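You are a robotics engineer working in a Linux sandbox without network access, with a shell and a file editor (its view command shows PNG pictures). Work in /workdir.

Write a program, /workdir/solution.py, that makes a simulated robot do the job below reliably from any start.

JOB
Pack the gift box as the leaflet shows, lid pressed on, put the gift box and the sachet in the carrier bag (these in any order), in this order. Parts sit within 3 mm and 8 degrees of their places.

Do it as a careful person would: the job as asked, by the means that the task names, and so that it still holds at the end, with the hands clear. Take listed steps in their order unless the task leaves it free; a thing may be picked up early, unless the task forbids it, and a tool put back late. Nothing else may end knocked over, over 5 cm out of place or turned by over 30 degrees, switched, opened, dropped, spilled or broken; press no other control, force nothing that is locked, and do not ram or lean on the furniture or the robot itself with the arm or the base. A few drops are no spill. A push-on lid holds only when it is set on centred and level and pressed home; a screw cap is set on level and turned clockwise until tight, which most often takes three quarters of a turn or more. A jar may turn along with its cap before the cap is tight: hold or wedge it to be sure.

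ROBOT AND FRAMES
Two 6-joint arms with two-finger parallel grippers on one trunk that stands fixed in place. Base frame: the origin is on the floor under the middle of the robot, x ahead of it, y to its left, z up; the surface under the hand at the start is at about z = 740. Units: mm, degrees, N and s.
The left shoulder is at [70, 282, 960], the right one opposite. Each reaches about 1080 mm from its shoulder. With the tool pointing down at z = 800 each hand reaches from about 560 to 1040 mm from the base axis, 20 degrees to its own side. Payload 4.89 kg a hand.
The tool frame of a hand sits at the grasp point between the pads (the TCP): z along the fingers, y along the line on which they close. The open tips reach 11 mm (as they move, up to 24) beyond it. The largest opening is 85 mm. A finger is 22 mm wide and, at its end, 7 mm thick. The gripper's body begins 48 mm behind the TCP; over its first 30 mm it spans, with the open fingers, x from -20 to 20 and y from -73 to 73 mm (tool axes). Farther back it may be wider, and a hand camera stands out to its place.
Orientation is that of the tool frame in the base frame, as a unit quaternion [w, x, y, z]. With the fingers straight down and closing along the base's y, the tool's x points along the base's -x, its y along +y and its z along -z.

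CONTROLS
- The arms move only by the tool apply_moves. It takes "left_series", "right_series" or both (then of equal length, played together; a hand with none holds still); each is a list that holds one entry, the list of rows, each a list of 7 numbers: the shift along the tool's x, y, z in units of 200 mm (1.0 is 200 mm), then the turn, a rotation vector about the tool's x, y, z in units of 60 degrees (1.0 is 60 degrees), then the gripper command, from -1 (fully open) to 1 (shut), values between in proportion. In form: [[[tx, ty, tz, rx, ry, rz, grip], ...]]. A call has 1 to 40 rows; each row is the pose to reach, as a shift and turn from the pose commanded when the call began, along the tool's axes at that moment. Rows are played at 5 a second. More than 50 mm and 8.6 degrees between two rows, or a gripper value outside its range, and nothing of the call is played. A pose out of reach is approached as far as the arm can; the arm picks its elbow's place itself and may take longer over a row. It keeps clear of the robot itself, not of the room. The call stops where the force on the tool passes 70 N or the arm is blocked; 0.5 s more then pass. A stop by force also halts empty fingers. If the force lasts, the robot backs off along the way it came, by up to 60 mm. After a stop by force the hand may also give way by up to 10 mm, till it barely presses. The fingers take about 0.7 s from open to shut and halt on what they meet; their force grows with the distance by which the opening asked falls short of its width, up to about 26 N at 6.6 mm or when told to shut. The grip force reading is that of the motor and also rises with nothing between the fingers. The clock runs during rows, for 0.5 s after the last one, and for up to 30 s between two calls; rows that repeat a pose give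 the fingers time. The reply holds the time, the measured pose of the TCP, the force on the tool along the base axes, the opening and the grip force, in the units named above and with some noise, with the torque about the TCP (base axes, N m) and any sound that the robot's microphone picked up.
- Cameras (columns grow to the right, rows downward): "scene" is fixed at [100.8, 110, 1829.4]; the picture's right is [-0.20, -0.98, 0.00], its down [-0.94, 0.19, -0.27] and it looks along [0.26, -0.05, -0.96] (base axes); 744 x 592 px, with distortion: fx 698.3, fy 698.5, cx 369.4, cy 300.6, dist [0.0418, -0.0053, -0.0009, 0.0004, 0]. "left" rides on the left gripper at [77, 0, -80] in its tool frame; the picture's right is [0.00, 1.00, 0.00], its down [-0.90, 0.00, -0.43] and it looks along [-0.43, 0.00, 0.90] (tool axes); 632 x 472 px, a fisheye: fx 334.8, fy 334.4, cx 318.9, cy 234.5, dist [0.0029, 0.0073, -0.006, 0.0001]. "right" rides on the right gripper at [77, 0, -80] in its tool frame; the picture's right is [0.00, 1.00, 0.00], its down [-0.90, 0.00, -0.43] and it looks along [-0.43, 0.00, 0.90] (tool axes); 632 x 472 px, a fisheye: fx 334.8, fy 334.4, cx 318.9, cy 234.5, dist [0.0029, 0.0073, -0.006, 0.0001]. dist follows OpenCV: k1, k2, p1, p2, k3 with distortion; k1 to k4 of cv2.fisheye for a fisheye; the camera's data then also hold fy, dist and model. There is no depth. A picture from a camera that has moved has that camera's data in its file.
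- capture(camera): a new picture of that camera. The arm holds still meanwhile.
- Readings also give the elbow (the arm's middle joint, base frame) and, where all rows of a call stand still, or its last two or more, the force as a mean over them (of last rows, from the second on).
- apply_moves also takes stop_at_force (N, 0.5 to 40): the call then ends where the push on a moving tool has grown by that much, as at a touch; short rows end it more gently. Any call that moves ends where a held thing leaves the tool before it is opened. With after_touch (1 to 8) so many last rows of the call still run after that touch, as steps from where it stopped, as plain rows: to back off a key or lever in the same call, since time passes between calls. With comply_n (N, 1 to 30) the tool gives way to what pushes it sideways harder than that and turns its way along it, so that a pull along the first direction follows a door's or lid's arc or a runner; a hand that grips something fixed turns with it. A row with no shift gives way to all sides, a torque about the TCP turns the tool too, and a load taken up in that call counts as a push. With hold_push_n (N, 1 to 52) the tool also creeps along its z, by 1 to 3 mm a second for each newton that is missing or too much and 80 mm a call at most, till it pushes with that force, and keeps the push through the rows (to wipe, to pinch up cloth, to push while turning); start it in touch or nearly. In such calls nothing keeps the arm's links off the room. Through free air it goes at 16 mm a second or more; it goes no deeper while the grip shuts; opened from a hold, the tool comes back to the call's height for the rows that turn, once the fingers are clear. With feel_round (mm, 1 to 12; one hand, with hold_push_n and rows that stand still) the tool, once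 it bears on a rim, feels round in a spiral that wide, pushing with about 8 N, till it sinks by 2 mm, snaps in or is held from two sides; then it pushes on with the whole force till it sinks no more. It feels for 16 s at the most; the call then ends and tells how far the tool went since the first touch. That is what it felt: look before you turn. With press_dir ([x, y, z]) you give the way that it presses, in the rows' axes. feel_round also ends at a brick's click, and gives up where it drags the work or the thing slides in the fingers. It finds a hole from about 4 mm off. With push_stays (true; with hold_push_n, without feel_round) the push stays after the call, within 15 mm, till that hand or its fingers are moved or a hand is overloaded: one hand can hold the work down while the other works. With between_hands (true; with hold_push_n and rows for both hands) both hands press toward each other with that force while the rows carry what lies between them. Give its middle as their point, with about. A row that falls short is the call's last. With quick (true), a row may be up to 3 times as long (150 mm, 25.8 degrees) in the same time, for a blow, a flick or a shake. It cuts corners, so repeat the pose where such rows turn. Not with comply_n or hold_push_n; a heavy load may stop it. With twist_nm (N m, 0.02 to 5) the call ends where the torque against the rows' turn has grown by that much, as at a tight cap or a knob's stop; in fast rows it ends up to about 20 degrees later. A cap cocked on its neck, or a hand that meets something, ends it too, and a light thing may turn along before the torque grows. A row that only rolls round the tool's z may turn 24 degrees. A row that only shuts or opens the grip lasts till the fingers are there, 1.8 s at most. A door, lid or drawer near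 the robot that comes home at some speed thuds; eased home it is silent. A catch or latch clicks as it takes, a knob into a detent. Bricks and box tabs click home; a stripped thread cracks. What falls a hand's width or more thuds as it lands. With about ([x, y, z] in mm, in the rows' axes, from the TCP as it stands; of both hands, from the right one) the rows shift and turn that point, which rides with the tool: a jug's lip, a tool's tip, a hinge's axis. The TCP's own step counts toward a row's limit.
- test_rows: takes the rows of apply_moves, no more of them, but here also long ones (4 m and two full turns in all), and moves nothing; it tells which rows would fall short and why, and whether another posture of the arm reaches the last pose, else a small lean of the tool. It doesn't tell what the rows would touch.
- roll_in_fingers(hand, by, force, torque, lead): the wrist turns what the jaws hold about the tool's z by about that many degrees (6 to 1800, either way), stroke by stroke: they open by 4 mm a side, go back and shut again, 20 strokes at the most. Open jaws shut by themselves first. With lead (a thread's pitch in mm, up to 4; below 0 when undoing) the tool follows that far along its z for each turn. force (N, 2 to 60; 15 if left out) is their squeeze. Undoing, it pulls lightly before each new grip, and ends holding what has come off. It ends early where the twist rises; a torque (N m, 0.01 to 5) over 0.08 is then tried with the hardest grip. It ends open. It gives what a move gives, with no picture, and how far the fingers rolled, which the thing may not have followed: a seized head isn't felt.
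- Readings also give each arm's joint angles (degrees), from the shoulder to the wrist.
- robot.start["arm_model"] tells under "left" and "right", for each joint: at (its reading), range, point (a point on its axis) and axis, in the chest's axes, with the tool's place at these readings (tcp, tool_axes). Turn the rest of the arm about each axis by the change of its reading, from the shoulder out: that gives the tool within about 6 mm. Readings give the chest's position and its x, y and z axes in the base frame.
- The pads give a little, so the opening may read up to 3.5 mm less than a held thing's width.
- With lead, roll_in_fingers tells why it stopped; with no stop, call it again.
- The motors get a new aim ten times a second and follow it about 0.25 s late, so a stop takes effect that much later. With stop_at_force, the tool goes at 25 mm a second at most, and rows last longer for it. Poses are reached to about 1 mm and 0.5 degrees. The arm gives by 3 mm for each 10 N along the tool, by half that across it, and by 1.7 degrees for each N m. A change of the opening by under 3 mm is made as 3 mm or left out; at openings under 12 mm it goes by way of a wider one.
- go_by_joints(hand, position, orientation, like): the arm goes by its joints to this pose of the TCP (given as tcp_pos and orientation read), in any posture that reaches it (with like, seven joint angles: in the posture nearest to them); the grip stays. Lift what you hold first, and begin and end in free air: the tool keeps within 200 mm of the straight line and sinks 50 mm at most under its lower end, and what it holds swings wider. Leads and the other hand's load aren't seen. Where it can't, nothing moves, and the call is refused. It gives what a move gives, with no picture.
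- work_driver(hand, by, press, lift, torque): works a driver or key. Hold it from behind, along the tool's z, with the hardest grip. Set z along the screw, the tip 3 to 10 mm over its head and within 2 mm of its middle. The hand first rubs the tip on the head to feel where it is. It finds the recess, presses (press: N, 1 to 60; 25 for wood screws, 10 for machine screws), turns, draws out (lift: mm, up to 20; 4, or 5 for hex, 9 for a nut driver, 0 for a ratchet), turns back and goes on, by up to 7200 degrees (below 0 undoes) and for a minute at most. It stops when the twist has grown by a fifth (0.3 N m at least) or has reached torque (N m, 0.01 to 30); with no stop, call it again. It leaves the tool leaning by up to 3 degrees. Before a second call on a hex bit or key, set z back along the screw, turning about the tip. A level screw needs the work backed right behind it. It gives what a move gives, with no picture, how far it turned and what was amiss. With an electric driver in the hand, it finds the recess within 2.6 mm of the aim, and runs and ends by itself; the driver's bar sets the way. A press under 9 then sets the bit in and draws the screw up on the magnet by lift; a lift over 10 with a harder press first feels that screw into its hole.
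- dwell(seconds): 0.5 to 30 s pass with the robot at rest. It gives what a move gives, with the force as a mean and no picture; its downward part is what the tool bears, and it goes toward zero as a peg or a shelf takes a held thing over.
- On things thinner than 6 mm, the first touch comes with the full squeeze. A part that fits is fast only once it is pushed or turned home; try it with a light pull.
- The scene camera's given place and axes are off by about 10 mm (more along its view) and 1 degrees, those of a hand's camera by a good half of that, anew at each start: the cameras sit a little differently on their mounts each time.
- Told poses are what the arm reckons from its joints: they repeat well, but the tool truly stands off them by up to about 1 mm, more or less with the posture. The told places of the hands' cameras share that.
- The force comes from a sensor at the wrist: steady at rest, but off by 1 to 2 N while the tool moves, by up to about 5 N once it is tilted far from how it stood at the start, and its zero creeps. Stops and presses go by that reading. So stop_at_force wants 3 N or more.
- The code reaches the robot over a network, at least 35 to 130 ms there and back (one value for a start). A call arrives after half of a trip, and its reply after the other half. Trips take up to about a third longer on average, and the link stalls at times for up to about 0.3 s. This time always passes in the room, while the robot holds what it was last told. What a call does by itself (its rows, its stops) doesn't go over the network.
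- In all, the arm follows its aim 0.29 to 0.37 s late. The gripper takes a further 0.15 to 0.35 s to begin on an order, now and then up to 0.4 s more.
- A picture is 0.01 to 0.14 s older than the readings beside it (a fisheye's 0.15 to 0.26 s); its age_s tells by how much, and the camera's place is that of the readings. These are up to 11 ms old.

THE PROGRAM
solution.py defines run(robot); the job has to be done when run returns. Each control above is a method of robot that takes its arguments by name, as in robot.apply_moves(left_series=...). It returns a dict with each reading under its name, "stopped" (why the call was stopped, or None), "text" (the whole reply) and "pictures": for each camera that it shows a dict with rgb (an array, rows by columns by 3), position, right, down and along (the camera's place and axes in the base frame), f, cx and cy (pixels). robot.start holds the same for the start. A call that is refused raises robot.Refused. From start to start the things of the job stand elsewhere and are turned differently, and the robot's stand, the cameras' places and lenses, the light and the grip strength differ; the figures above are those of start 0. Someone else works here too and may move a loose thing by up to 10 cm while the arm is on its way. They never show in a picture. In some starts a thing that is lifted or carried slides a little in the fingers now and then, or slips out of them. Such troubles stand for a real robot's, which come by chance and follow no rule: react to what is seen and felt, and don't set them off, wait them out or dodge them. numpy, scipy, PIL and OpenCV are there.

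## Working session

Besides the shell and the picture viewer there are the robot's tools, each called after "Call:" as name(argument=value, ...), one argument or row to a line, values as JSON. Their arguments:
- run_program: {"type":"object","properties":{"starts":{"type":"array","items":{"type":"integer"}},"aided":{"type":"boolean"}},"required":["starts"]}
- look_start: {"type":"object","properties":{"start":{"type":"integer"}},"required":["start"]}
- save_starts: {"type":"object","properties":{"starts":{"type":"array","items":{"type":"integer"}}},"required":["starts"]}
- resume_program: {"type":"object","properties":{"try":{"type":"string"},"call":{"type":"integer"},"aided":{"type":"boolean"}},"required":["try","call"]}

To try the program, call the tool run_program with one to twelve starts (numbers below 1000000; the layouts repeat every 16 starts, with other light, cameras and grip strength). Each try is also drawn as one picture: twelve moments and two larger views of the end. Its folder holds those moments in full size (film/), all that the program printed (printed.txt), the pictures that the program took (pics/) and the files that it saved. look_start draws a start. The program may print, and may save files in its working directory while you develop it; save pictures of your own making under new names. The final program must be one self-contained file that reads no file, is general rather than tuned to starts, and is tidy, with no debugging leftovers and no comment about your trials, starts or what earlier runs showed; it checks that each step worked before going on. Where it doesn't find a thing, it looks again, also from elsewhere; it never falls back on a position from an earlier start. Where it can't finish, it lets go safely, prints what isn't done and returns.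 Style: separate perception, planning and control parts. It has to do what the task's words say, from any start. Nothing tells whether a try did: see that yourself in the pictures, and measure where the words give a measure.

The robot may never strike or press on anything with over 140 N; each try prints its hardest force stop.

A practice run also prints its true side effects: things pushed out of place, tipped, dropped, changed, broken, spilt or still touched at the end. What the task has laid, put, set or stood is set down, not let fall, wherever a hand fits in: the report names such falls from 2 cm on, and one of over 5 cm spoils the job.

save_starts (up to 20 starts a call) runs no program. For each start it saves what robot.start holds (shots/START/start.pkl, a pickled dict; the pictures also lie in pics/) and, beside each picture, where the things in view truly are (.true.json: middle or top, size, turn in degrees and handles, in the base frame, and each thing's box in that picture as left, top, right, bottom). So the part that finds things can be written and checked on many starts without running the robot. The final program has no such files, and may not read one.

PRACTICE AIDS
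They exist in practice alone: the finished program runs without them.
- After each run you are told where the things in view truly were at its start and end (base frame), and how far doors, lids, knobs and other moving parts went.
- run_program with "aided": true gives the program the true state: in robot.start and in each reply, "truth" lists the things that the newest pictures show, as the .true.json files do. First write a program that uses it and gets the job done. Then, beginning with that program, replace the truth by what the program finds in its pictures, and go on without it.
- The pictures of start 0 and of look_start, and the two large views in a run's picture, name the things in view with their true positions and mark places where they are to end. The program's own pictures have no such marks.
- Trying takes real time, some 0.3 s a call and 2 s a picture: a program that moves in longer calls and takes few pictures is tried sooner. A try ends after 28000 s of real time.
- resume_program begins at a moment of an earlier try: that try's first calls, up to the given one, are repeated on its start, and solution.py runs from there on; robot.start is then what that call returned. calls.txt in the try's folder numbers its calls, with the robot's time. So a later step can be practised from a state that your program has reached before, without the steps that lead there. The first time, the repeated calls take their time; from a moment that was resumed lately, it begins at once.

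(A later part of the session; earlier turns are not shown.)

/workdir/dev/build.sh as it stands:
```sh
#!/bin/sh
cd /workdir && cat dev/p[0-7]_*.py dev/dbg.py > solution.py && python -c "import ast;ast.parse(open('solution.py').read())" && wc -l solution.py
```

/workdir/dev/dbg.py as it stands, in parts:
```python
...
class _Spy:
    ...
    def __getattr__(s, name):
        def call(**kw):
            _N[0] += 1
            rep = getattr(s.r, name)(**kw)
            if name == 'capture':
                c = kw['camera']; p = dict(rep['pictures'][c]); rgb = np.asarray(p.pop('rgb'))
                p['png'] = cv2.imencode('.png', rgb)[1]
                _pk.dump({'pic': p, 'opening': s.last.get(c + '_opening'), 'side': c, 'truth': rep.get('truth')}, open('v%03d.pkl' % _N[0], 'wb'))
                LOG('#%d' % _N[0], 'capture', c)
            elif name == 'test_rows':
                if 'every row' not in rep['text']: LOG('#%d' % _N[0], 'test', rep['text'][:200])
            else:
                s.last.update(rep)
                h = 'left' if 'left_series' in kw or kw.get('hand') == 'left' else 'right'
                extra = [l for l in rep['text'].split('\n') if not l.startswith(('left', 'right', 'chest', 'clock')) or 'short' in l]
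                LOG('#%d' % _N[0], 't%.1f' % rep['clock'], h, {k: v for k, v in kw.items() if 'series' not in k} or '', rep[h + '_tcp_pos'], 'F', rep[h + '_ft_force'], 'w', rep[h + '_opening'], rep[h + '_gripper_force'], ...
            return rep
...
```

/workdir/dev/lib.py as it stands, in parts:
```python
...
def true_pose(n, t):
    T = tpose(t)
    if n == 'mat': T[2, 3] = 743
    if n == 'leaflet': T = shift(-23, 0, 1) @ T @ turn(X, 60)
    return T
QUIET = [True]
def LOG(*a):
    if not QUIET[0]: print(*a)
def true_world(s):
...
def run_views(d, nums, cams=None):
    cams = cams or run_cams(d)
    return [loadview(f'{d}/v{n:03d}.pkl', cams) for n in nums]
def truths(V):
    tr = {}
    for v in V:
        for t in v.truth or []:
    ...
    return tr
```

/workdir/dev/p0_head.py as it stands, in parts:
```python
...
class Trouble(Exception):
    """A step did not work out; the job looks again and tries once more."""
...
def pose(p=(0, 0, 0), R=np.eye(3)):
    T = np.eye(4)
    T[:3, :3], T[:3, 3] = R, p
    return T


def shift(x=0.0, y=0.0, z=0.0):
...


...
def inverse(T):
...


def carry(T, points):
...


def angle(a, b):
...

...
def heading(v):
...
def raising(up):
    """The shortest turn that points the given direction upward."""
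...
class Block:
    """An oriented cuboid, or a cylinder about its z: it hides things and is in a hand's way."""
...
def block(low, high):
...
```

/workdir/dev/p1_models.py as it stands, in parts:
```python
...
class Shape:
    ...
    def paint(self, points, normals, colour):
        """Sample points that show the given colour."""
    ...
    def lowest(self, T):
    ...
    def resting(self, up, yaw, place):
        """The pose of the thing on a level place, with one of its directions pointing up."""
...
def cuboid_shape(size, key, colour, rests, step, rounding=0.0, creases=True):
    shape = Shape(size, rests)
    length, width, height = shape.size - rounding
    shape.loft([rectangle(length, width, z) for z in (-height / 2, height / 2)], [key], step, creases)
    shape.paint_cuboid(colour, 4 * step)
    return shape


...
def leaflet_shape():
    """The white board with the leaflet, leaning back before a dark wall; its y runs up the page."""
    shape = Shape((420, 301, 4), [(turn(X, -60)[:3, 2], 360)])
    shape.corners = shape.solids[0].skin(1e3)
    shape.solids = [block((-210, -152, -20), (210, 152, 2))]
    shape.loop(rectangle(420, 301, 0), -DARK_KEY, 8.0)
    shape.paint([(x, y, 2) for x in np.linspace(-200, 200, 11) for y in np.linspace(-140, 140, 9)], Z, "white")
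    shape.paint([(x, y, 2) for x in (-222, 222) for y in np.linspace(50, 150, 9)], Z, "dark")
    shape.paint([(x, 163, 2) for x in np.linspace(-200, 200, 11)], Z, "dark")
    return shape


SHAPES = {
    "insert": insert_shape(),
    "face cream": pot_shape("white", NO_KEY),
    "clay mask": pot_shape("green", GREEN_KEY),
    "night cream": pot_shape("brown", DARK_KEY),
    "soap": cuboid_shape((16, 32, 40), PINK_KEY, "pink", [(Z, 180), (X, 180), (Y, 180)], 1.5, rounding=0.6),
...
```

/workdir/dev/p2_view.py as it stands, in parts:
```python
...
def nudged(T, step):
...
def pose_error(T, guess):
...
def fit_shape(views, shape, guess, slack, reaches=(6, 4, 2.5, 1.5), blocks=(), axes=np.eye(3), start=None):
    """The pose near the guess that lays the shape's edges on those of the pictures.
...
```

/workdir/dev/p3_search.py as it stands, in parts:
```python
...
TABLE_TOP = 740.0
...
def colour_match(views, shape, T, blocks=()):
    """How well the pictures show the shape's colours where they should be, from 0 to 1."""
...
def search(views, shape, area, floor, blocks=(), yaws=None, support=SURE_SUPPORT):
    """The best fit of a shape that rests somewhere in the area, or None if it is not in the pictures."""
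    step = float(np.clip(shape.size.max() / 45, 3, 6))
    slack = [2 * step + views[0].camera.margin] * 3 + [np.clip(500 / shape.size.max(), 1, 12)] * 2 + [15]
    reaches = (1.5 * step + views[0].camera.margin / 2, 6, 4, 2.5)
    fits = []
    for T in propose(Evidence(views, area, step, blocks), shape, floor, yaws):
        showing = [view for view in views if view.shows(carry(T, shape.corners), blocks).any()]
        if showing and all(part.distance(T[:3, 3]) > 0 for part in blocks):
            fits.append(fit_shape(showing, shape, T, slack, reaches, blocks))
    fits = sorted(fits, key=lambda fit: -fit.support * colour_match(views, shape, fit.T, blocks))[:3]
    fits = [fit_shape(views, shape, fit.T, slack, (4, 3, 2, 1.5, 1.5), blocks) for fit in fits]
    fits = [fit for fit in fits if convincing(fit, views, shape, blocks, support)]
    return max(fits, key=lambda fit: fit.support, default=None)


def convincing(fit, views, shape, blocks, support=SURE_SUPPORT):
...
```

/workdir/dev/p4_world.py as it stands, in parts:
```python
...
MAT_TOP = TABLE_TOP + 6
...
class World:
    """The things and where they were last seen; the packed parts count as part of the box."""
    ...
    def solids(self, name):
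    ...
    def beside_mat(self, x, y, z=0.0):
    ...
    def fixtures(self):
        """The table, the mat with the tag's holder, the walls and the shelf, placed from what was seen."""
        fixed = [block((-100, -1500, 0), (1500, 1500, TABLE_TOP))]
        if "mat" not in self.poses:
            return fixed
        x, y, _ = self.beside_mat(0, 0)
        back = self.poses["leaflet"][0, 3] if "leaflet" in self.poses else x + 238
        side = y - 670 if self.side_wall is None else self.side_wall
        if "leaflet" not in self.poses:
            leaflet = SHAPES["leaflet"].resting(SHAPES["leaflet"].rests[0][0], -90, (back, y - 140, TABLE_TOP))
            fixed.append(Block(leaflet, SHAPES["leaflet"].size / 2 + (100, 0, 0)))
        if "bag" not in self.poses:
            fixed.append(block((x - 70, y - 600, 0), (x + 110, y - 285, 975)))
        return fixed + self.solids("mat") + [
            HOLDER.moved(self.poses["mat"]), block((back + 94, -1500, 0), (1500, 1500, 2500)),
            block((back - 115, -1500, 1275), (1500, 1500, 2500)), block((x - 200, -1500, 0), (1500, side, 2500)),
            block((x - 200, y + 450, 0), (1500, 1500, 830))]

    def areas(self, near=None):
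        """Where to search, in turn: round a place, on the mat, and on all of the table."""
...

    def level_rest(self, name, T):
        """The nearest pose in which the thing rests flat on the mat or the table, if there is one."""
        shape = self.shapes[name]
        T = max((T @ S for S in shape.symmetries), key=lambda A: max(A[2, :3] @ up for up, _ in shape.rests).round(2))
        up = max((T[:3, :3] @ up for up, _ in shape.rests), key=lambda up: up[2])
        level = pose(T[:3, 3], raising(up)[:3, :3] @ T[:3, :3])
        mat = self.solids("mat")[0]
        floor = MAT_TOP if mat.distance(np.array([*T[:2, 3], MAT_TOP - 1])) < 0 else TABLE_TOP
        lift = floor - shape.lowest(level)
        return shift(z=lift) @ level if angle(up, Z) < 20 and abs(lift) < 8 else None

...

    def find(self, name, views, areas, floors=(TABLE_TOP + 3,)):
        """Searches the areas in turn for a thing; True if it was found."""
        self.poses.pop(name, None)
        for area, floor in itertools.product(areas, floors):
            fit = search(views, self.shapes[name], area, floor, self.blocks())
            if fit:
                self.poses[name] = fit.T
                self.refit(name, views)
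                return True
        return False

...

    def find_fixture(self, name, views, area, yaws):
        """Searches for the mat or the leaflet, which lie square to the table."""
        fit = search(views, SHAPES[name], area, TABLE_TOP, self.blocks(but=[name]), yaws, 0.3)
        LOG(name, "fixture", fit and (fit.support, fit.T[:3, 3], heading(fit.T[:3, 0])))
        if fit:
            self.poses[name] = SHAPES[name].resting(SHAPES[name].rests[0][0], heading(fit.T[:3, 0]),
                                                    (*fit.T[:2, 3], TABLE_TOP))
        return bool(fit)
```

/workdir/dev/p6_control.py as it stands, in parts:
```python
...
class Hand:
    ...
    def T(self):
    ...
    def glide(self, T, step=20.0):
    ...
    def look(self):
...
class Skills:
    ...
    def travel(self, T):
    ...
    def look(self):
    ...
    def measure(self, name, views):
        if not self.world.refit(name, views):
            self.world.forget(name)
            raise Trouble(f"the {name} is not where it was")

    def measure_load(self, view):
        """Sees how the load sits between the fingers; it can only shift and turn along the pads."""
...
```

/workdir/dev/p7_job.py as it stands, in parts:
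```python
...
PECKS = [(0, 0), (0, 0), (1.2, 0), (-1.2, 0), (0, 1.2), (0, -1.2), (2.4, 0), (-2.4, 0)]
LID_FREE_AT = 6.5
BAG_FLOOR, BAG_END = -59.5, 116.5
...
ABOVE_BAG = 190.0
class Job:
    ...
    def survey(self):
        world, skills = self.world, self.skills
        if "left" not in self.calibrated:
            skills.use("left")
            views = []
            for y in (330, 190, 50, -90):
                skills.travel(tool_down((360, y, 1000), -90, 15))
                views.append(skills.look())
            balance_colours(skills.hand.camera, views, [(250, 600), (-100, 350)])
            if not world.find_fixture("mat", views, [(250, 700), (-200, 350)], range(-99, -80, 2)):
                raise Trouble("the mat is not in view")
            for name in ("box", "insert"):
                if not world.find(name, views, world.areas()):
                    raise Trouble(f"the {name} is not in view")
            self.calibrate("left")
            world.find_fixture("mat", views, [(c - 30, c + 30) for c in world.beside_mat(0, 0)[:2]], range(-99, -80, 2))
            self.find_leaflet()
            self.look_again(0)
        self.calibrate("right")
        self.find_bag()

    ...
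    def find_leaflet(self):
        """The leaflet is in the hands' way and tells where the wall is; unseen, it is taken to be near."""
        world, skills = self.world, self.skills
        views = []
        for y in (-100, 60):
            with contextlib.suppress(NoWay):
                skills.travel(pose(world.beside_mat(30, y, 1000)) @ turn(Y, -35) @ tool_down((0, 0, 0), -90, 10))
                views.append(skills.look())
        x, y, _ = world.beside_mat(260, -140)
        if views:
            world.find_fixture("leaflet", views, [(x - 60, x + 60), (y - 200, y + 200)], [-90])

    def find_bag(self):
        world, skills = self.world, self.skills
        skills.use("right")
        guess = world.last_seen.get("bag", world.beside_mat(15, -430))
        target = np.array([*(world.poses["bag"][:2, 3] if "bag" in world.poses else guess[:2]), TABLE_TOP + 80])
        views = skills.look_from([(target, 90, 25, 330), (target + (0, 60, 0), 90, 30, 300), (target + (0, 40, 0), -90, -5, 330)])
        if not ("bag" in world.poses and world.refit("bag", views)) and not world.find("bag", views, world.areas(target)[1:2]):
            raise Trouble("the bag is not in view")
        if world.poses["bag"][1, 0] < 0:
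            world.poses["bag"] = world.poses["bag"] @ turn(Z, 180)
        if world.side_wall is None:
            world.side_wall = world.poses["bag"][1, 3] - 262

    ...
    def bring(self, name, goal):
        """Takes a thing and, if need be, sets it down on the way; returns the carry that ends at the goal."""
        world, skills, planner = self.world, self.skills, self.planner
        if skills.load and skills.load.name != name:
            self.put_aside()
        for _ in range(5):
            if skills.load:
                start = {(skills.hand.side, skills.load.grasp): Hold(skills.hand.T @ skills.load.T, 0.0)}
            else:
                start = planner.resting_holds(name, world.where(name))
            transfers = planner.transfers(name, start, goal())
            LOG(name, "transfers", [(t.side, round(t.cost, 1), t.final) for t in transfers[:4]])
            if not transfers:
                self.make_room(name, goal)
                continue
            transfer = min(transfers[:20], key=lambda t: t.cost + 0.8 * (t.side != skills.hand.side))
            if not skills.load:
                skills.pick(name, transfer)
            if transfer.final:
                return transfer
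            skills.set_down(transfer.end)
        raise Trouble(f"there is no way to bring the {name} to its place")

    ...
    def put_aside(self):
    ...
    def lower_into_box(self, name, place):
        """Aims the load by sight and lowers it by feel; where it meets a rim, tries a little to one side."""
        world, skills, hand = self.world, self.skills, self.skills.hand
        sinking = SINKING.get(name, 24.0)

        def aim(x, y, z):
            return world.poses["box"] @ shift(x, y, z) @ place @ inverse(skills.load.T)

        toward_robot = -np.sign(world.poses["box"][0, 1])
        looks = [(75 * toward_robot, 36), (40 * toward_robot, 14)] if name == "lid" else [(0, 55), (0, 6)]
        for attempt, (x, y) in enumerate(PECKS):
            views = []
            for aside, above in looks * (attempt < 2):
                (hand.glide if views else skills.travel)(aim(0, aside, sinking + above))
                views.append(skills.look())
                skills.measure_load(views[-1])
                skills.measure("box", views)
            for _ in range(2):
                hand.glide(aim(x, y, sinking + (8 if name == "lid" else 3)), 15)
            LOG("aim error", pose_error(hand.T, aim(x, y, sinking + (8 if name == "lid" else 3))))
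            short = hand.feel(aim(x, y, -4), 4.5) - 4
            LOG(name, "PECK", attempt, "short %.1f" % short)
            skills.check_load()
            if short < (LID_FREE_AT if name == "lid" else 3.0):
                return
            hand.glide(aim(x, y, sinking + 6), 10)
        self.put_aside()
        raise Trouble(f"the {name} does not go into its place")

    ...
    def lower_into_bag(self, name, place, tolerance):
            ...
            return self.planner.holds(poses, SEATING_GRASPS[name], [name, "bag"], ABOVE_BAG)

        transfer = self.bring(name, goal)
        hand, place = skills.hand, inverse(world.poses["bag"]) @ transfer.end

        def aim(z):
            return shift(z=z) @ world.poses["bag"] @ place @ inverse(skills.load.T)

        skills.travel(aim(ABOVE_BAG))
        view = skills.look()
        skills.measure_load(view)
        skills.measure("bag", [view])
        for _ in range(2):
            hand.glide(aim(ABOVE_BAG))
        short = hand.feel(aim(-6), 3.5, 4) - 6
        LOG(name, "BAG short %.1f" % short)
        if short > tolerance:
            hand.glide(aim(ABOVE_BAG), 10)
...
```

```bash
cd /workdir; cat > dev/ed.py <<'EOF'
def sub(f,a,b,n=1):
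    f='/workdir/dev/'+f; s=open(f).read(); assert a in s,(f,a); open(f,'w').write(s.replace(a,b,n))
def between(f,a,b,new):
    f='/workdir/dev/'+f; s=open(f).read(); i=s.index(a); j=s.index(b,i+1) if b else len(s); open(f,'w').write(s[:i]+new+s[j:])
EOF
python - <<'EOF'
exec(open('/workdir/dev/ed.py').read())
between('p1_models.py','''    shape.paint([(x, y, 2) for x in np.linspace(-200''','    return shape','')
sub('p3_search.py','reaches = (1.5 * step + views[0].camera.margin / 2, 6, 4, 2.5)','reaches = np.geomspace(0.6 * step ** 2 + views[0].camera.margin / 2, 2.5, 4)')
between('p4_world.py','    def level_rest(','    def find(','''    def level_rests(self, name, T):
        """The poses near T in which the thing rests flat on the mat or on the table."""
        shape = self.shapes[name]
        up = max((A[:3, :3] @ up for A in (T @ S for S in shape.symmetries) for up, _ in shape.rests), key=lambda up: up[2])
        level = pose(T[:3, 3], raising(up)[:3, :3] @ T[:3, :3])
        mat = self.solids("mat")[0]
        inside = (mat.half - np.abs(carry(inverse(mat.T), T[:3, 3])))[:2].min()
        lifts = [floor - shape.lowest(level) for floor in [MAT_TOP] * (inside > -8) + [TABLE_TOP] * (inside < 8)]
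        return [shift(z=lift) @ level for lift in lifts if angle(up, Z) < 20 and abs(lift) < 8]

    def refit(self, name, views, slack=4.0):
        """Makes a thing's pose exact from new views; False if it is not seen where it was."""
        shape, guess = self.shapes[name], self.poses[name]
        blocks = self.blocks(but=[name])
        tilt = float(np.clip(300 / shape.size.max(), 3, 8))
        best = max((fit_shape(views, shape, guess, [slack, slack, 2, tilt, tilt, 5], (2 * slack, 4, 3, 2, 1.5), blocks,
                              start=nudged(guess, np.array([0, 0, 0, *lean, 0])))
                    for lean in [(0, 0), (tilt, 0), (-tilt, 0), (0, tilt), (0, -tilt)]), key=lambda fit: fit.support)
        flats = [fit_shape(views, shape, level, [slack, slack, 0.3, 0.05, 0.05, 5], (5, 3, 2, 1.5), blocks)
                 for level in self.level_rests(name, best.T) or self.level_rests(name, guess)]
        LOG(name, "refit", len(views), [round(f.support, 2) for f in [best] + flats], end=" ")
        best = max([fit for fit in flats if fit.support > best.support - 0.06] or [best], key=lambda fit: fit.support)
        LOG(best.count, "col %.2f" % colour_match(views, shape, best.T, blocks), "moved", pose_error(best.T, guess)[:3], "err", ERR(name, best.T), "tilt %.1f" % angle(best.T[:3, 2], Z))
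        if not convincing(best, views, shape, blocks):
            return False
        self.poses[name] = best.T
        return True

    def gone(self, name, view):
        """True if a view looks at a thing's place and does not show it there."""
        fit = fit_shape([view], self.shapes[name], self.poses[name], [0.5] * 6, (2.5, 1.5), self.blocks(but=[name]))
        LOG(name, "newest %.2f" % fit.support, fit.count)
        return fit.count > 25 and fit.support < 0.4

''')
between('p4_world.py','    def find_fixture(',None,'''    def fit_fixture(self, name, views, starts, reaches):
        """Fits the mat or the leaflet, which stand square on the table, from the best of some starts."""
        slack = [30, 30, 0.1, 0.1, 0.1, 3]
        blocks = self.blocks(but=[name])
        fit = max((fit_shape(views, SHAPES[name], T, slack, reaches, blocks) for T in starts), key=lambda fit: fit.support)
        fit = fit_shape(views, SHAPES[name], fit.T, slack, (5, 3, 2, 1.5), blocks)
        LOG(name, "fixture %.2f" % fit.support, fit.T[:3, 3], heading(fit.T[:3, 0]), ERR(name, fit.T))
        if fit.support > 0.4:
            self.poses[name] = fit.T

    def find_mat(self, views):
        fit = search(views, SHAPES["mat"], [(200, 750), (-350, 450)], TABLE_TOP, yaws=range(-99, -80, 2), support=0.3)
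        if not fit:
            raise Trouble("the mat is not in view")
        self.poses["mat"] = SHAPES["mat"].resting(Z, heading(fit.T[:3, 0]), (*fit.T[:2, 3], TABLE_TOP))

    def leaflet_at(self, x, y):
        return SHAPES["leaflet"].resting(SHAPES["leaflet"].rests[0][0], -90, self.beside_mat(x, y, TABLE_TOP))
''')
between('p4_world.py','        back = self.poses["leaflet"]','        if "bag" not in','''        back = self.poses["leaflet"][0, 3] if "leaflet" in self.poses else x + 215
        side = y - 670 if self.side_wall is None else self.side_wall
        if "leaflet" not in self.poses:
            fixed.append(Block(self.leaflet_at(215, -140), SHAPES["leaflet"].size / 2 + (100, 0, 0)))
''')
sub('p4_world.py','block((back + 94,','block((back + 117,')
sub('p4_world.py','block((back - 115,','block((back - 92,')
sub('p7_job.py','''            if not world.find_fixture("mat", views, [(250, 700), (-200, 350)], range(-99, -80, 2)):
                raise Trouble("the mat is not in view")
''','''            world.find_mat(views)
''')
sub('p7_job.py','''            world.find_fixture("mat", views, [(c - 30, c + 30) for c in world.beside_mat(0, 0)[:2]], range(-99, -80, 2))
''','''            world.fit_fixture("mat", views, [world.poses["mat"]], (12, 8))
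''')
between('p7_job.py','        x, y, _ = world.beside_mat(260, -140)','    def find_bag','''        if views:
            starts = [world.leaflet_at(x, y) for x in range(190, 320, 40) for y in range(-320, 90, 40)]
            world.fit_fixture("leaflet", views, starts, (25, 14, 7))

''')
sub('p6_control.py','''        if not self.world.refit(name, views):''','''        if not self.world.refit(name, views) or self.world.gone(name, views[-1]):''')
sub('p7_job.py','''        if not skills.load:
            self.find_bag()
''','''        if skills.load and "bag" not in world.poses:
            self.put_aside()
        if not skills.load:
            self.find_bag()
''')
between('p7_job.py','        skills.travel(aim(ABOVE_BAG))\n','        for _ in range(2):\n            hand.glide(aim(ABOVE_BAG))','''        skills.travel(shift(x=-110) @ aim(ABOVE_BAG + 75))
        skills.measure("bag", [skills.look()])
        skills.travel(aim(ABOVE_BAG))
        skills.measure_load(skills.look())
''')
sub('p7_job.py','LID_FREE_AT if name == "lid" else 3.0','LID_FREE_AT if name == "lid" else 5.0')
sub('p7_job.py','LID_FREE_AT = 6.5','LID_FREE_AT = 7.5')
sub('dbg.py','''def LOG(*a):
    print(*a, file=_LOG, flush=True)''','''_TRUE = {}
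_NAMES = {'gift box': 'box', 'black box insert': 'insert', 'mini face cream pot': 'face cream', 'mini clay mask pot': 'clay mask', 'mini night cream pot': 'night cream', 'pink guest soap': 'soap', 'small thank-you tag': 'tag', 'gold box lid': 'lid', 'sachet': 'sachet', 'carrier bag': 'bag', 'gift kit board': 'mat', 'gift box leaflet': 'leaflet'}
def LOG(*a, **k):
    print(*a, file=_LOG, flush=True, **k)
def ERR(name, T):
    return (T[:3, 3] - _TRUE[name]['centre']).round(1) if name in _TRUE else T[:3, 3].round(1)''')
sub('dbg.py','''            if name == 'capture':''','''            for t in rep.get('truth') or []:
                n = _NAMES.get(t['name'], t['name'])
                if n in _TRUE and np.linalg.norm(np.subtract(t['centre'], _TRUE[n]['centre'])) > 3 and t['centre'][2] < 800 and _TRUE[n]['centre'][2] < 800: LOG('TRUTH', n, _TRUE[n]['centre'], '->', t['centre'], t.get('tilt'))
                _TRUE[n] = t
            if name == 'capture':''')
sub('lib.py','''def LOG(*a):
    if not QUIET[0]: print(*a)''','''def LOG(*a, **k):
    if not QUIET[0]: print(*a, **k)
def ERR(name, T): return T[:3, 3].round(1)''')
EOF
rm dev/world*.pkl; sh dev/build.sh; cat > /tmp/t13.py <<'EOF'
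exec(open('/workdir/dev/lib.py').read())
QUIET[0]=False
for d in ('runs/012_start3','runs/012_start5'):
    w=World(); V=run_views(d,[5,8,11,14]); tr=truths(V+run_views(d,[33,74]))
    t=time.time();w.find_mat(V); print(time.time()-t); w.fit_fixture('mat',V,[w.poses['mat']],(12,8)); print(tr['mat']['centre'])
    t=time.time();w.fit_fixture('leaflet',run_views(d,[33,36]),[w.leaflet_at(x, y) for x in range(190, 320, 40) for y in range(-320, 90, 40)],(25,14,7)); print(true_pose('leaflet',tr['leaflet'])[:3,3],time.time()-t)
    print(w.find('bag',run_views(d,[74,77,81]),w.areas(w.beside_mat(15,-430))[1:2]))
EOF
python /tmp/t13.py
```

```text
1852 solution.py
0.43272972106933594
mat fixture 0.49 [510.52 -32.6  743.01] -91.95168079410409 [510.5 -32.6 743. ]
[511.0, -33.0, 751.0]
leaflet fixture 0.56 [ 743.96 -187.63  871.5 ] -90.34979164428402 [ 744.  -187.6  871.5]
[ 743. -187.  874.] 0.39081525802612305Traceback (most recent call last):
  File "/tmp/t13.py", line 7, in <module>
    print(w.find('bag',run_views(d,[74,77,81]),w.areas(w.beside_mat(15,-430))[1:2]))
          ~~~~~~^^^^^^^^^^^^^^^^^^^^^^^^^^^^^^^^^^^^^^^^^^^^^^^^^^^^^^^^^^^^^^^^^^^
  File "sol", line 924, in find
  File "sol", line 902, in refit
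  File "sol", line 890, in level_rests
TypeError: can't multiply sequence by non-int of type 'numpy.bool'
```

```bash
cd /workdir; python - <<'EOF'
exec(open('/workdir/dev/ed.py').read())
sub('p4_world.py','''        lifts = [floor - shape.lowest(level) for floor in [MAT_TOP] * (inside > -8) + [TABLE_TOP] * (inside < 8)]''','''        lifts = [floor - shape.lowest(level) for floor, near in ((MAT_TOP, inside > -8), (TABLE_TOP, inside < 8)) if near]''')
sub('p4_world.py','slack = [30, 30, 0.1, 0.1, 0.1, 3]','slack = [30, 30, 0.5, 0.1, 0.1, 3]')
sub('p4_world.py','if fit.support > 0.4:\n            self.poses[name] = fit.T','if fit.support > 0.35:\n            self.poses[name] = fit.T')
EOF
sh dev/build.sh; python /tmp/t13.py
```

```text
1852 solution.py
0.44875049591064453
mat fixture 0.49 [510.51 -32.6  743.06] -91.95432007837988 [510.5 -32.6 743.1]
[511.0, -33.0, 751.0]
leaflet fixture 0.87 [ 743.85 -186.97  874.76] -90.21345050205393 [ 743.8 -187.   874.8]
[ 743. -187.  874.] 0.39902186393737793
bag refit 3 [0.8, 0.79] 509 col 0.86 moved [0.28 0.24 0.07] err [ 532.2 -471.4  802.5] tilt 0.0
True
0.42122745513916016
mat fixture 0.52 [396.7   51.49 743.8 ] -92.91887986416673 [396.7  51.5 743.8]
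[397.0, 50.0, 751.0]
leaflet fixture 0.91 [ 651.85 -147.12  874.77] -89.87168182211717 [ 651.9 -147.1  874.8]
[ 652. -148.  874.] 0.38239216804504395
bag refit 3 [0.75, 0.75] 474 col 0.85 moved [0.13 0.05 0.04] err [ 431.3 -371.2  802.4] tilt 0.0
True
```

Call:
run_program(
  starts=[0,5,9,10],
  aided=true,
)

```text
start 0: the program ran to its end; ended at 1025 s after 557 calls; force stops 0; side effects: gs lid broken; picture: runs/013_start0/film.png
truly, at the start (base frame, mm): gift box middle [488.0, 34.0, 755.0], turned -88.0 degrees; black box insert middle [408.0, 32.0, 758.0], turned -88.0 degrees; mini face cream pot middle [375.0, 288.0, 766.0], turned 140.0 degrees; mini clay mask pot middle [402.0, 352.0, 766.0], turned -93.0 degrees; mini night cream pot middle [313.0, 206.0, 766.0], turned 148.0 degrees; pink guest soap middle [529.0, 174.0, 766.0], turned -165.0 degrees; small thank-you tag middle [398.0, 176.0, 766.0], turned -88.0 degrees; gold box lid middle [297.0, -2.0, 767.0], turned -78.0 degrees; carrier bag middle [431.0, -322.0, 802.0]; sachet middle [616.0, 324.0, 752.0], turned -113.0 degrees
truly, at the end (base frame, mm): gift box middle [485.0, 36.0, 755.0], turned -88.0 degrees; black box insert middle [484.0, 37.0, 762.0], turned -88.0 degrees; mini face cream pot middle [482.0, 102.0, 770.0], turned 173.0 degrees; mini clay mask pot middle [484.0, 60.0, 770.0], turned -62.0 degrees; mini night cream pot middle [485.0, 18.0, 770.0], turned -174.0 degrees; pink guest soap middle [485.0, -18.0, 770.0], turned -88.0 degrees; small thank-you tag middle [486.0, -40.0, 770.0], turned -178.0 degrees; gold box lid middle [301.0, -1.0, 767.0], turned -76.0 degrees; carrier bag middle [431.0, -322.0, 802.0]; sachet middle [616.0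, 324.0, 752.0], turned -113.0 degrees; red tape gun middle [440.0, 727.0, 769.0], turned 10.0 degrees
Trying to pack the tag: the tag is not to be seen.
Trying to pack the tag: the box is not to be seen.
Trying to pack the tag: the tag is not to be seen.
Trying to pack the lid: the fingers did not get hold of the lid.
Trying to pack the lid: the fingers did not get hold of the lid.
Trying to pack the lid: the lid is not where it was.
Trying to pack the lid: the fingers did not get hold of the lid.
Trying to pack the lid: the fingers did not get hold of the lid.
Trying to pack the lid: the box is not to be seen.
Trying to pack the lid: the box is not to be seen.
Not done: pack the lid, put the box into the bag, put the sachet into the bag

start 5: the program ran to its end; ended at 503 s after 332 calls; force stops 0; side effects: none; picture: runs/013_start5/film.png
truly, at the start (base frame, mm): gift box middle [497.0, 5.0, 755.0], turned 81.0 degrees; black box insert middle [388.0, -39.0, 758.0], turned -93.0 degrees; mini face cream pot middle [334.0, 337.0, 760.0], turned -135.0 degrees; mini clay mask pot middle [518.0, 175.0, 766.0], turned 166.0 degrees; mini night cream pot middle [284.0, 253.0, 766.0], turned -40.0 degrees; pink guest soap middle [536.0, 300.0, 766.0], turned -108.0 degrees; small thank-you tag middle [390.0, 106.0, 766.0], turned -93.0 degrees; gold box lid middle [286.0, -127.0, 767.0], turned -95.0 degrees; carrier bag middle [431.0, -372.0, 802.0]; sachet middle [424.0, 297.0, 794.0], turned 152.0 degrees; lip balm leaflet middle [639.0, 25.0, 1480.0], turned -90.0 degrees; travel set leaflet middle [744.0, 25.0, 1480.0], turned -90.0 degrees
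truly, at the end (base frame, mm): gift box middle [497.0, 6.0, 755.0], turned 81.0 degrees; black box insert middle [497.0, 6.0, 762.0], turned -99.0 degrees; mini face cream pot middle [334.0, 337.0, 760.0], turned -135.0 degrees; mini clay mask pot middle [518.0, 175.0, 766.0], turned 166.0 degrees; mini night cream pot middle [284.0, 253.0, 766.0], turned -40.0 degrees; pink guest soap middle [536.0, 300.0, 766.0], turned -108.0 degrees; small thank-you tag middle [390.0, 106.0, 766.0], turned -93.0 degrees; gold box lid middle [286.0, -127.0, 767.0], turned -95.0 degrees; carrier bag middle [431.0, -372.0, 802.0]; sachet middle [424.0, 297.0, 794.0], turned 152.0 degrees; red tape gun middle [440.0, 677.0, 769.0], turned 10.0 degrees
Trying to find the things: the box is not to be seen.
Trying to pack the face cream: there is no free way for the right hand.
Trying to pack the face cream: there is no free way for the right hand.
Trying to pack the face cream: there is no free way for the right hand.
Trying to pack the face cream: there is no free way for the right hand.
Trying to pack the face cream: there is no free way for the right hand.
Trying to pack the face cream: there is no free way for the right hand.
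Trying to pack the face cream: there is no free way for the right hand.
Not done: pack the face cream, pack the clay mask, pack the night cream, pack the soap, pack the tag, pack the lid, put the box into the bag, put the sachet into the bag

start 9: the program ran to its end; ended at 690 s after 493 calls; force stops 0; side effects: none; picture: runs/013_start9/film.png
truly, at the start (base frame, mm): gift box middle [400.0, 122.0, 755.0], turned -178.0 degrees; black box insert middle [357.0, -16.0, 758.0], turned -95.0 degrees; mini face cream pot middle [389.0, 284.0, 766.0], turned -162.0 degrees; mini clay mask pot middle [259.0, 146.0, 766.0], turned 116.0 degrees; mini night cream pot middle [512.0, 357.0, 760.0], turned -75.0 degrees; pink guest soap middle [201.0, 301.0, 748.0], turned 85.0 degrees; small thank-you tag middle [350.0, 208.0, 766.0], turned -91.0 degrees; gold box lid middle [248.0, -1.0, 767.0], turned -91.0 degrees; carrier bag middle [381.0, -272.0, 802.0]; sachet middle [414.0, 383.0, 794.0], turned -33.0 degrees; lip balm leaflet middle [589.0, 125.0, 1480.0], turned -90.0 degrees; travel set leaflet middle [694.0, 125.0, 1480.0], turned -90.0 degrees; gift box leaflet middle [619.0, 67.0, 873.0], turned -90.0 degrees
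truly, at the end (base frame, mm): gift box middle [403.0, 122.0, 755.0], turned -179.0 degrees; black box insert middle [403.0, 122.0, 762.0], turned 1.0 degrees; mini face cream pot middle [338.0, 121.0, 770.0], turned -43.0 degrees; mini clay mask pot middle [380.0, 121.0, 770.0], turned -127.0 degrees; mini night cream pot middle [421.0, 122.0, 770.0], turned -87.0 degrees; pink guest soap middle [201.0, 301.0, 748.0], turned 85.0 degrees; small thank-you tag middle [350.0, 208.0, 766.0], turned -91.0 degrees; gold box lid middle [248.0, -1.0, 767.0], turned -91.0 degrees; carrier bag middle [381.0, -272.0, 802.0]; sachet middle [414.0, 383.0, 794.0], turned -33.0 degrees; red tape gun middle [390.0, 777.0, 769.0], turned 10.0 degrees
Trying to pack the insert: the insert is not where it was.
Trying to pack the soap: there is no free way for the right hand.
Trying to pack the soap: there is no free way for the right hand.
Trying to pack the soap: there is no free way for the right hand.
Trying to pack the soap: there is no free way for the right hand.
Trying to pack the soap: there is no free way for the right hand.
Trying to pack the soap: there is no free way for the right hand.
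Trying to pack the soap: there is no free way for the right hand.
Not done: pack the soap, pack the tag, pack the lid, put the box into the bag, put the sachet into the bag

start 10: the program ran to its end; ended at 292 s after 200 calls; force stops 0; side effects: none; picture: runs/013_start10/film.png
truly, at the start (base frame, mm): gift box middle [571.0, -15.0, 755.0], turned -90.0 degrees; black box insert middle [450.0, 20.0, 758.0], turned 95.0 degrees; mini face cream pot middle [535.0, 150.0, 766.0], turned 97.0 degrees; mini clay mask pot middle [633.0, 229.0, 757.0], turned -93.0 degrees; mini night cream pot middle [528.0, 377.0, 763.0], turned -163.0 degrees; pink guest soap middle [488.0, 275.0, 766.0], turned 168.0 degrees; small thank-you tag middle [455.0, 156.0, 766.0], turned -91.0 degrees; gold box lid middle [374.0, 13.0, 767.0], turned -91.0 degrees; carrier bag middle [481.0, -322.0, 802.0]; sachet middle [365.0, 388.0, 787.0], turned 178.0 degrees; lip balm leaflet middle [689.0, 75.0, 1480.0], turned -90.0 degrees
truly, at the end (base frame, mm): gift box middle [571.0, -15.0, 755.0], turned -90.0 degrees; black box insert middle [450.0, 20.0, 758.0], turned 95.0 degrees; mini face cream pot middle [535.0, 150.0, 766.0], turned 97.0 degrees; mini clay mask pot middle [633.0, 229.0, 757.0], turned -93.0 degrees; mini night cream pot middle [528.0, 377.0, 763.0], turned -163.0 degrees; pink guest soap middle [488.0, 275.0, 766.0], turned 168.0 degrees; small thank-you tag middle [455.0, 156.0, 766.0], turned -91.0 degrees; gold box lid middle [374.0, 13.0, 767.0], turned -91.0 degrees; carrier bag middle [481.0, -322.0, 802.0]; sachet middle [365.0, 388.0, 787.0], turned 178.0 degrees; red tape gun middle [490.0, 727.0, 769.0], turned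 10.0 degrees
Trying to find the things: the pictures of the box and the insert do not agree.
Trying to find the things: the pictures of the box and the insert do not agree.
Trying to find the things: the pictures of the box and the insert do not agree.
Trying to find the things: the pictures of the box and the insert do not agree.
Trying to find the things: the pictures of the box and the insert do not agree.
Trying to find the things: the pictures of the box and the insert do not agree.
Trying to find the things: the pictures of the box and the insert do not agree.
Not done: find the things, pack the insert, pack the face cream, pack the clay mask, pack the night cream, pack the soap, pack the tag, pack the lid, put the box into the bag, put the sachet into the bag
```

```bash
cd /workdir; grep -v '^#' runs/013_start0/log.txt | cut -c1-150 | grep -n -v "newest 0.[6-9]\|refit [123] .* col [01].[0789]" | cut -c1-160 | head -120
```

```text
1:===== find the things 0
2:box refit 4 [0.7, 0.57] 494 col 0.88 moved [-0.05  0.01 -0.  ] err [-1.1 -3.9 -7.2] tilt 2.9
3:insert refit 4 [0.75, 0.61] 1183 col 1.01 moved [ 0.02 -0.   -0.01] err [-1.8 -4.6 -3.6] tilt 1.2
4:calibrated left [ 4.53 -3.2  -6.54  0.19 -0.44  0.78] [0.88 0.84 0.68 0.9  0.68] [1.34 1.4  1.62] [array([408.52,  32.42, 757.97]), array([491.73,  34
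5:mat fixture 0.58 [411.16 122.52 744.08] -88.5038102195656 [ 1.2  0.5 -6.9]
6:leaflet fixture 0.76 [645.6  -29.27 874.91] -91.74974318627416 [-21.4   0.7   1.9]
7:box refit 6 [0.42] 865 col 0.82 moved [-1.43 -0.99  3.72] err [ 2.3 -0.5 -4. ] tilt 26.1
8:insert refit 6 [0.63, 0.63] 1743 col 0.71 moved [-0.52 -0.26  0.11] err [-0.   0.2  0.1] tilt 0.0
9:box refit 6 [0.56, 0.55] 981 col 0.77 moved [ 0.68 -0.1  -0.98] err [ 0.2 -0.2  0.1] tilt 0.0
10:lid refit 6 [0.64, 0.63] 801 col 0.97 moved [-0.01 -0.08  0.07] err [-0.2  1.2 -0.5] tilt 0.0
11:sachet refit 6 [0.64, 0.58] 469 col 0.90 moved [-0.08  0.01  0.29] err [ 0.4 -0.1  0.6] tilt 99.1
12:clay mask refit 6 [0.67, 0.67] 564 col 0.93 moved [ 0.03 -0.03 -0.42] err [ 0.8  0.6 -0.1] tilt 0.0
13:night cream refit 6 [0.61, 0.6] 624 col 0.67 moved [0.21 0.22 0.39] err [-1.1  0.6 -0.3] tilt 0.0
14:soap refit 6 [0.62, 0.6] 724 col 0.99 moved [0.32 0.01 0.08] err [-0.6 -0.9 -0.3] tilt 0.0
15:face cream refit 6 [0.61, 0.6] 688 col 0.88 moved [-0.1   0.06 -0.79] err [-0.8  0.4 -0.1] tilt 0.0
16:calibrated right [-1.19 -7.63 21.77  0.09  0.54 -0.11] [0.95 0.88 0.93 0.89 0.96] [1.61 1.67 1.91] [array([407.38,  32.24, 757.07]), array([487.26,  3
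18:===== pack the insert 0
19:insert transfers [('left', np.float64(0.3), True), ('right', np.float64(0.4), True), ('right', np.float64(1.2), True), ('left', np.float64(1.3), True)
20:insert refit 1 [0.9, 0.85] 350 col 0.61 moved [-0.48  0.13  0.44] err [-1.1  0.4 -0.5] tilt 0.0
26:TRUTH insert [408.0, 32.0, 758.0] -> [409.0, 31.0, 784.0] 0
27:insert lifted, weight 0.10 error [-0.96  0.   -0.31 -0.   -0.24 -0.  ]
28:insert in hand [-1.82 -0.13  0.22 -0.18  0.08 -0.34] s 0.73 333 [0.11 0.2  0.1  0.16 0.41 0.14]
31:insert in hand [ 0.53 -0.14 -0.09 -0.15 -0.07 -0.09] s 0.64 335 [0.15 0.14 0.09 0.12 0.27 0.17]
34:aim error [-0.64  0.17 -0.46 -0.01  0.11 -0.05]
35:TRUTH insert [486.0, 35.0, 779.0] -> [486.0, 36.0, 776.0] 0
36:insert PECK 0 short 13.3
37:TRUTH insert [486.0, 36.0, 776.0] -> [487.0, 35.0, 783.0] 0
38:insert in hand [-0.57 -0.04  0.08  0.02  0.51 -0.01] s 0.73 333 [0.1  0.19 0.1  0.15 0.29 0.13]
41:insert in hand [ 0.59  0.05 -0.08 -0.01 -0.5   0.02] s 0.65 335 [0.15 0.15 0.09 0.12 0.26 0.16]
44:aim error [-0.34  0.28  0.04 -0.03  0.01 -0.07]
45:TRUTH insert [486.0, 34.0, 780.0] -> [487.0, 33.0, 762.0] 0
46:insert PECK 1 short -0.4
47:insert SEAT [-0.04 -1.2  -0.54  0.29  0.11 -0.13] s 0.90 341 col 0.45
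48:===== pack the face cream 0
49:face cream transfers [('right', np.float64(-0.3), True), ('left', np.float64(0.1), True)]
56:TRUTH face cream [374.0, 288.0, 766.0] -> [374.0, 288.0, 791.0] 0
57:face cream lifted, weight 0.90 error [-0.27 -0.   -0.34 -0.    0.1   0.  ]
58:face cream in hand [-0.18 -0.19 -0.77 -0.24 -0.21  0.04] s 0.86 104 [0.29 0.11 0.32 0.36 0.41 1.  ]
59:box refit 1 [0.88, 0.79] 333 col 0.60 moved [-0.01  0.14 -1.08] err [-0.3  0.2 -1. ] tilt 2.1
61:face cream in hand [-0.02 -0.02  0.04  0.05  0.07  0.03] s 0.84 104 [0.29 0.12 0.31 0.39 0.41 1.  ]
62:box refit 2 [0.86, 0.77] 599 col 0.57 moved [ 0.08 -0.14 -0.06] err [-0.2  0.1 -1.1] tilt 2.2
64:TRUTH face cream [483.0, 101.0, 798.0] -> [483.0, 100.0, 795.0] 3
65:aim error [-0.05  0.03  0.12 -0.1   0.04  0.01]
66:TRUTH face cream [482.0, 100.0, 795.0] -> [483.0, 100.0, 771.0] 2
67:face cream PECK 0 short 2.4
68:face cream SEAT [-0.48 -0.49  2.24 -0.84  1.1   0.05] s 0.82 96 col 0.92
69:===== pack the clay mask 0
70:clay mask transfers [('right', np.float64(-0.3), True), ('left', np.float64(0.1), True)]
77:TRUTH clay mask [402.0, 352.0, 766.0] -> [402.0, 352.0, 791.0] 0
78:clay mask lifted, weight 1.10 error [ 0.34  0.    0.34 -0.   -0.12 -0.  ]
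79:clay mask in hand [-0.01 -0.14 -0.84 -0.21 -0.19  0.03] s 0.80 105 [0.31 0.11 0.39 0.37 0.45 1.  ]
80:box refit 1 [0.89, 0.8] 372 col 0.65 moved [-0.91 -0.02 -0.05] err [-1.1  0.  -1.1] tilt 2.6
82:clay mask in hand [ 0.05 -0.02  0.07 -0.14  0.26  0.03] s 0.82 106 [0.32 0.11 0.34 0.36 0.46 1.  ]
83:box refit 2 [0.88, 0.78] 660 col 0.64 moved [ 0.   -0.1  -0.19] err [-1.1 -0.1 -1.3] tilt 2.7
85:TRUTH clay mask [482.0, 57.0, 798.0] -> [483.0, 58.0, 795.0] 3
86:aim error [ 0.02 -0.32 -0.2  -0.13  0.11  0.22]
87:TRUTH clay mask [483.0, 57.0, 795.0] -> [484.0, 58.0, 771.0] 3
88:clay mask PECK 0 short 2.8
89:clay mask SEAT [-0.61  0.01  2.36 -1.3   0.7  -0.  ] s 0.79 96 col 0.95
90:===== pack the night cream 0
91:night cream transfers [('right', np.float64(-0.3), True), ('left', np.float64(0.2), True)]
94:night cream refit 2 [0.71, 0.68] 280 col 0.69 moved [ 0.26 -0.2   0.18] err [-0.6  0.1 -0. ] tilt 0.0
98:TRUTH night cream [313.0, 206.0, 766.0] -> [312.0, 206.0, 791.0] 0
99:night cream lifted, weight 0.90 error [ 0.75  0.    0.37 -0.   -0.05  0.  ]
100:night cream in hand [-0.85 -0.12  0.03 -0.36 -0.14 -0.01] s 0.68 106 [0.43 0.1  0.36 0.32 0.66 1.  ]
103:night cream in hand [-0.54  0.07  0.32 -0.27 -0.66 -0.02] s 0.59 106 [0.52 0.17 0.39 0.52 0.76 1.  ]
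106:aim error [-0.28  0.09 -0.36 -0.02 -0.01 -0.37]
107:TRUTH night cream [483.0, 15.0, 796.0] -> [485.0, 15.0, 771.0] 4
108:night cream PECK 0 short 1.9
109:night cream SEAT [ 0.94  0.14  2.32 -1.91  0.27 -0.13] s 0.68 97 col 0.84
110:===== pack the soap 0
111:soap transfers [('right', np.float64(-0.2), True), ('left', np.float64(0.3), True)]
118:TRUTH soap [529.0, 174.0, 766.0] -> [528.0, 175.0, 791.0] 0
119:soap lifted, weight 1.30 error [0.12 0.   0.21 0.   0.59 0.  ]
120:soap in hand [-1.16 -0.1  -0.05  0.07  0.1  -0.01] s 0.75 76 [0.62 0.21 0.71 0.79 0.85 0.77]
123:soap in hand [ 0.04  0.01 -0.1   0.01  0.03  0.  ] s 0.77 76 [0.65 0.24 0.76 0.78 0.76 0.75]
126:aim error [ 0.56 -0.15  0.17  0.08 -0.09  0.32]
127:TRUTH soap [487.0, -20.0, 797.0] -> [486.0, -20.0, 770.0] 0
128:soap PECK 0 short 0.3
129:soap SEAT [-0.27 -1.04 -0.08  0.45  0.16 -0.05] s 0.66 80 col 1.01
130:===== pack the tag 0
131:TROUBLE the tag is not to be seen
132:===== pack the tag 1
133:box refit 6 [0.63, 0.62] 833 col 0.66 moved [ 0.32  1.18 -0.02] err [-0.8  1.3 -0.2] tilt 0.0
134:lid refit 6 [0.67, 0.67] 786 col 1.01 moved [-0.19 -1.24 -0.21] err [-0.4 -0.1 -0.7] tilt 0.0
135:sachet refit 6 [0.72, 0.62] 412 col 0.90 moved [-1.66  3.33 -1.43] err [-1.3  3.2 -0.8] tilt 98.9
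136:box refit 12 [0.48, 0.46] 1686 col 0.80 moved [ 0.05 -0.3   0.07] err [-0.8  1.  -0.1] tilt 0.0
137:lid refit 12 [0.59, 0.59] 1711 col 0.98 moved [-0.1   0.54  0.15] err [-0.4  0.5 -0.6] tilt 0.0
138:sachet refit 12 [0.52, 0.44] 839 col 0.89 moved [-1.06 -1.77  1.04] err [-2.4  1.5  0.3] tilt 98.1
139:TROUBLE the box is not to be seen
140:===== pack the tag 2
141:lid refit 6 [0.66, 0.64] 1018 col 0.96 moved [-0.5   0.85 -0.04] err [-0.9  1.3 -0.6] tilt 0.0
142:box refit 6 [0.64, 0.65] 860 col 0.92 moved [-0.36  0.    0.21] err [-0.9 -0.9  0. ] tilt 0.0
143:box refit 12 [0.57, 0.57] 1684 col 0.88 moved [ 0.1   0.5  -0.04] err [-0.8 -0.4 -0. ] tilt 0.0
144:lid refit 12 [0.56, 0.55] 1945 col 0.98 moved [ 0.23 -0.2  -0.06] err [-0.7  1.1 -0.7] tilt 0.0
145:lid refit 12 [0.56, 0.55] 1945 col 0.98 moved [0.37 1.03 1.49] err [-0.7  1.1 -0.7] tilt 0.0
146:TROUBLE the tag is not to be seen
147:===== pack the tag 3
148:box refit 6 [0.6, 0.58] 922 col 0.75 moved [-0.25  1.7  -0.06] err [-1.   1.3 -0.1] tilt 0.0
149:lid refit 6 [0.72, 0.67] 653 col 1.01 moved [ 0.49 -0.4   1.35] err [-0.6 -0.3 -0.8] tilt 0.0
150:sachet refit 6 [0.76, 0.62] 475 col 0.88 moved [ 0.02 -0.02 -0.05] err [-1.5  3.7 -1.1] tilt 98.5
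151:tag refit 6 [0.57, 0.51] 641 col 0.95 moved [0.26 0.37 3.84] err [-1.4  1.3 -0. ] tilt 0.0
152:tag transfers [('right', np.float64(0.4), True), ('left', np.float64(0.6), True)]
159:TRUTH tag [398.0, 176.0, 767.0] -> [397.0, 176.0, 792.0] 1
160:tag lifted, weight 0.20 error [ 0.33  0.   -0.56 -0.   -0.09 -0.  ]
165:aim error [-0.05  0.22 -0.26 -0.    0.26 -0.39]
166:TRUTH tag [486.0, -43.0, 797.0] -> [487.0, -43.0, 770.0] 0
167:tag PECK 0 short -0.3
168:TRUTH insert [484.0, 33.0, 762.0] -> [484.0, 37.0, 762.0] 0
169:TRUTH soap [485.0, -20.0, 770.0] -> [485.0, -17.0, 771.0] 4
170:TRUTH tag [487.0, -43.0, 770.0] -> [486.0, -40.0, 770.0] 0
171:tag SEAT [ 0.69 -0.   -0.02 -0.    0.3  -0.46] s 0.03 57 col 0.02
172:===== pack the lid 0
173:lid transfers [('left', np.float64(0.3), True), ('right', np.float64(0.3), True)]
180:TROUBLE the fingers did not get hold of the lid
181:===== pack the lid 1
182:box refit 6 [0.61, 0.6] 760 col 0.68 moved [0.02 3.27 0.03] err [-1.8  1.5 -0.1] tilt 0.0
183:sachet refit 6 [0.68, 0.6] 413 col 0.90 moved [ 0.22 -0.38  0.23] err [-1.3  3.3 -0.9] tilt 98.8
184:lid refit 6 [0.63, 0.52] 786 col 0.97 moved [-0.02 -0.02 -0.07] err [-1.9 -1.1 -5.2] tilt 9.8
185:lid transfers [('left', np.float64(0.4), True), ('right', np.float64(0.5), True)]
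```

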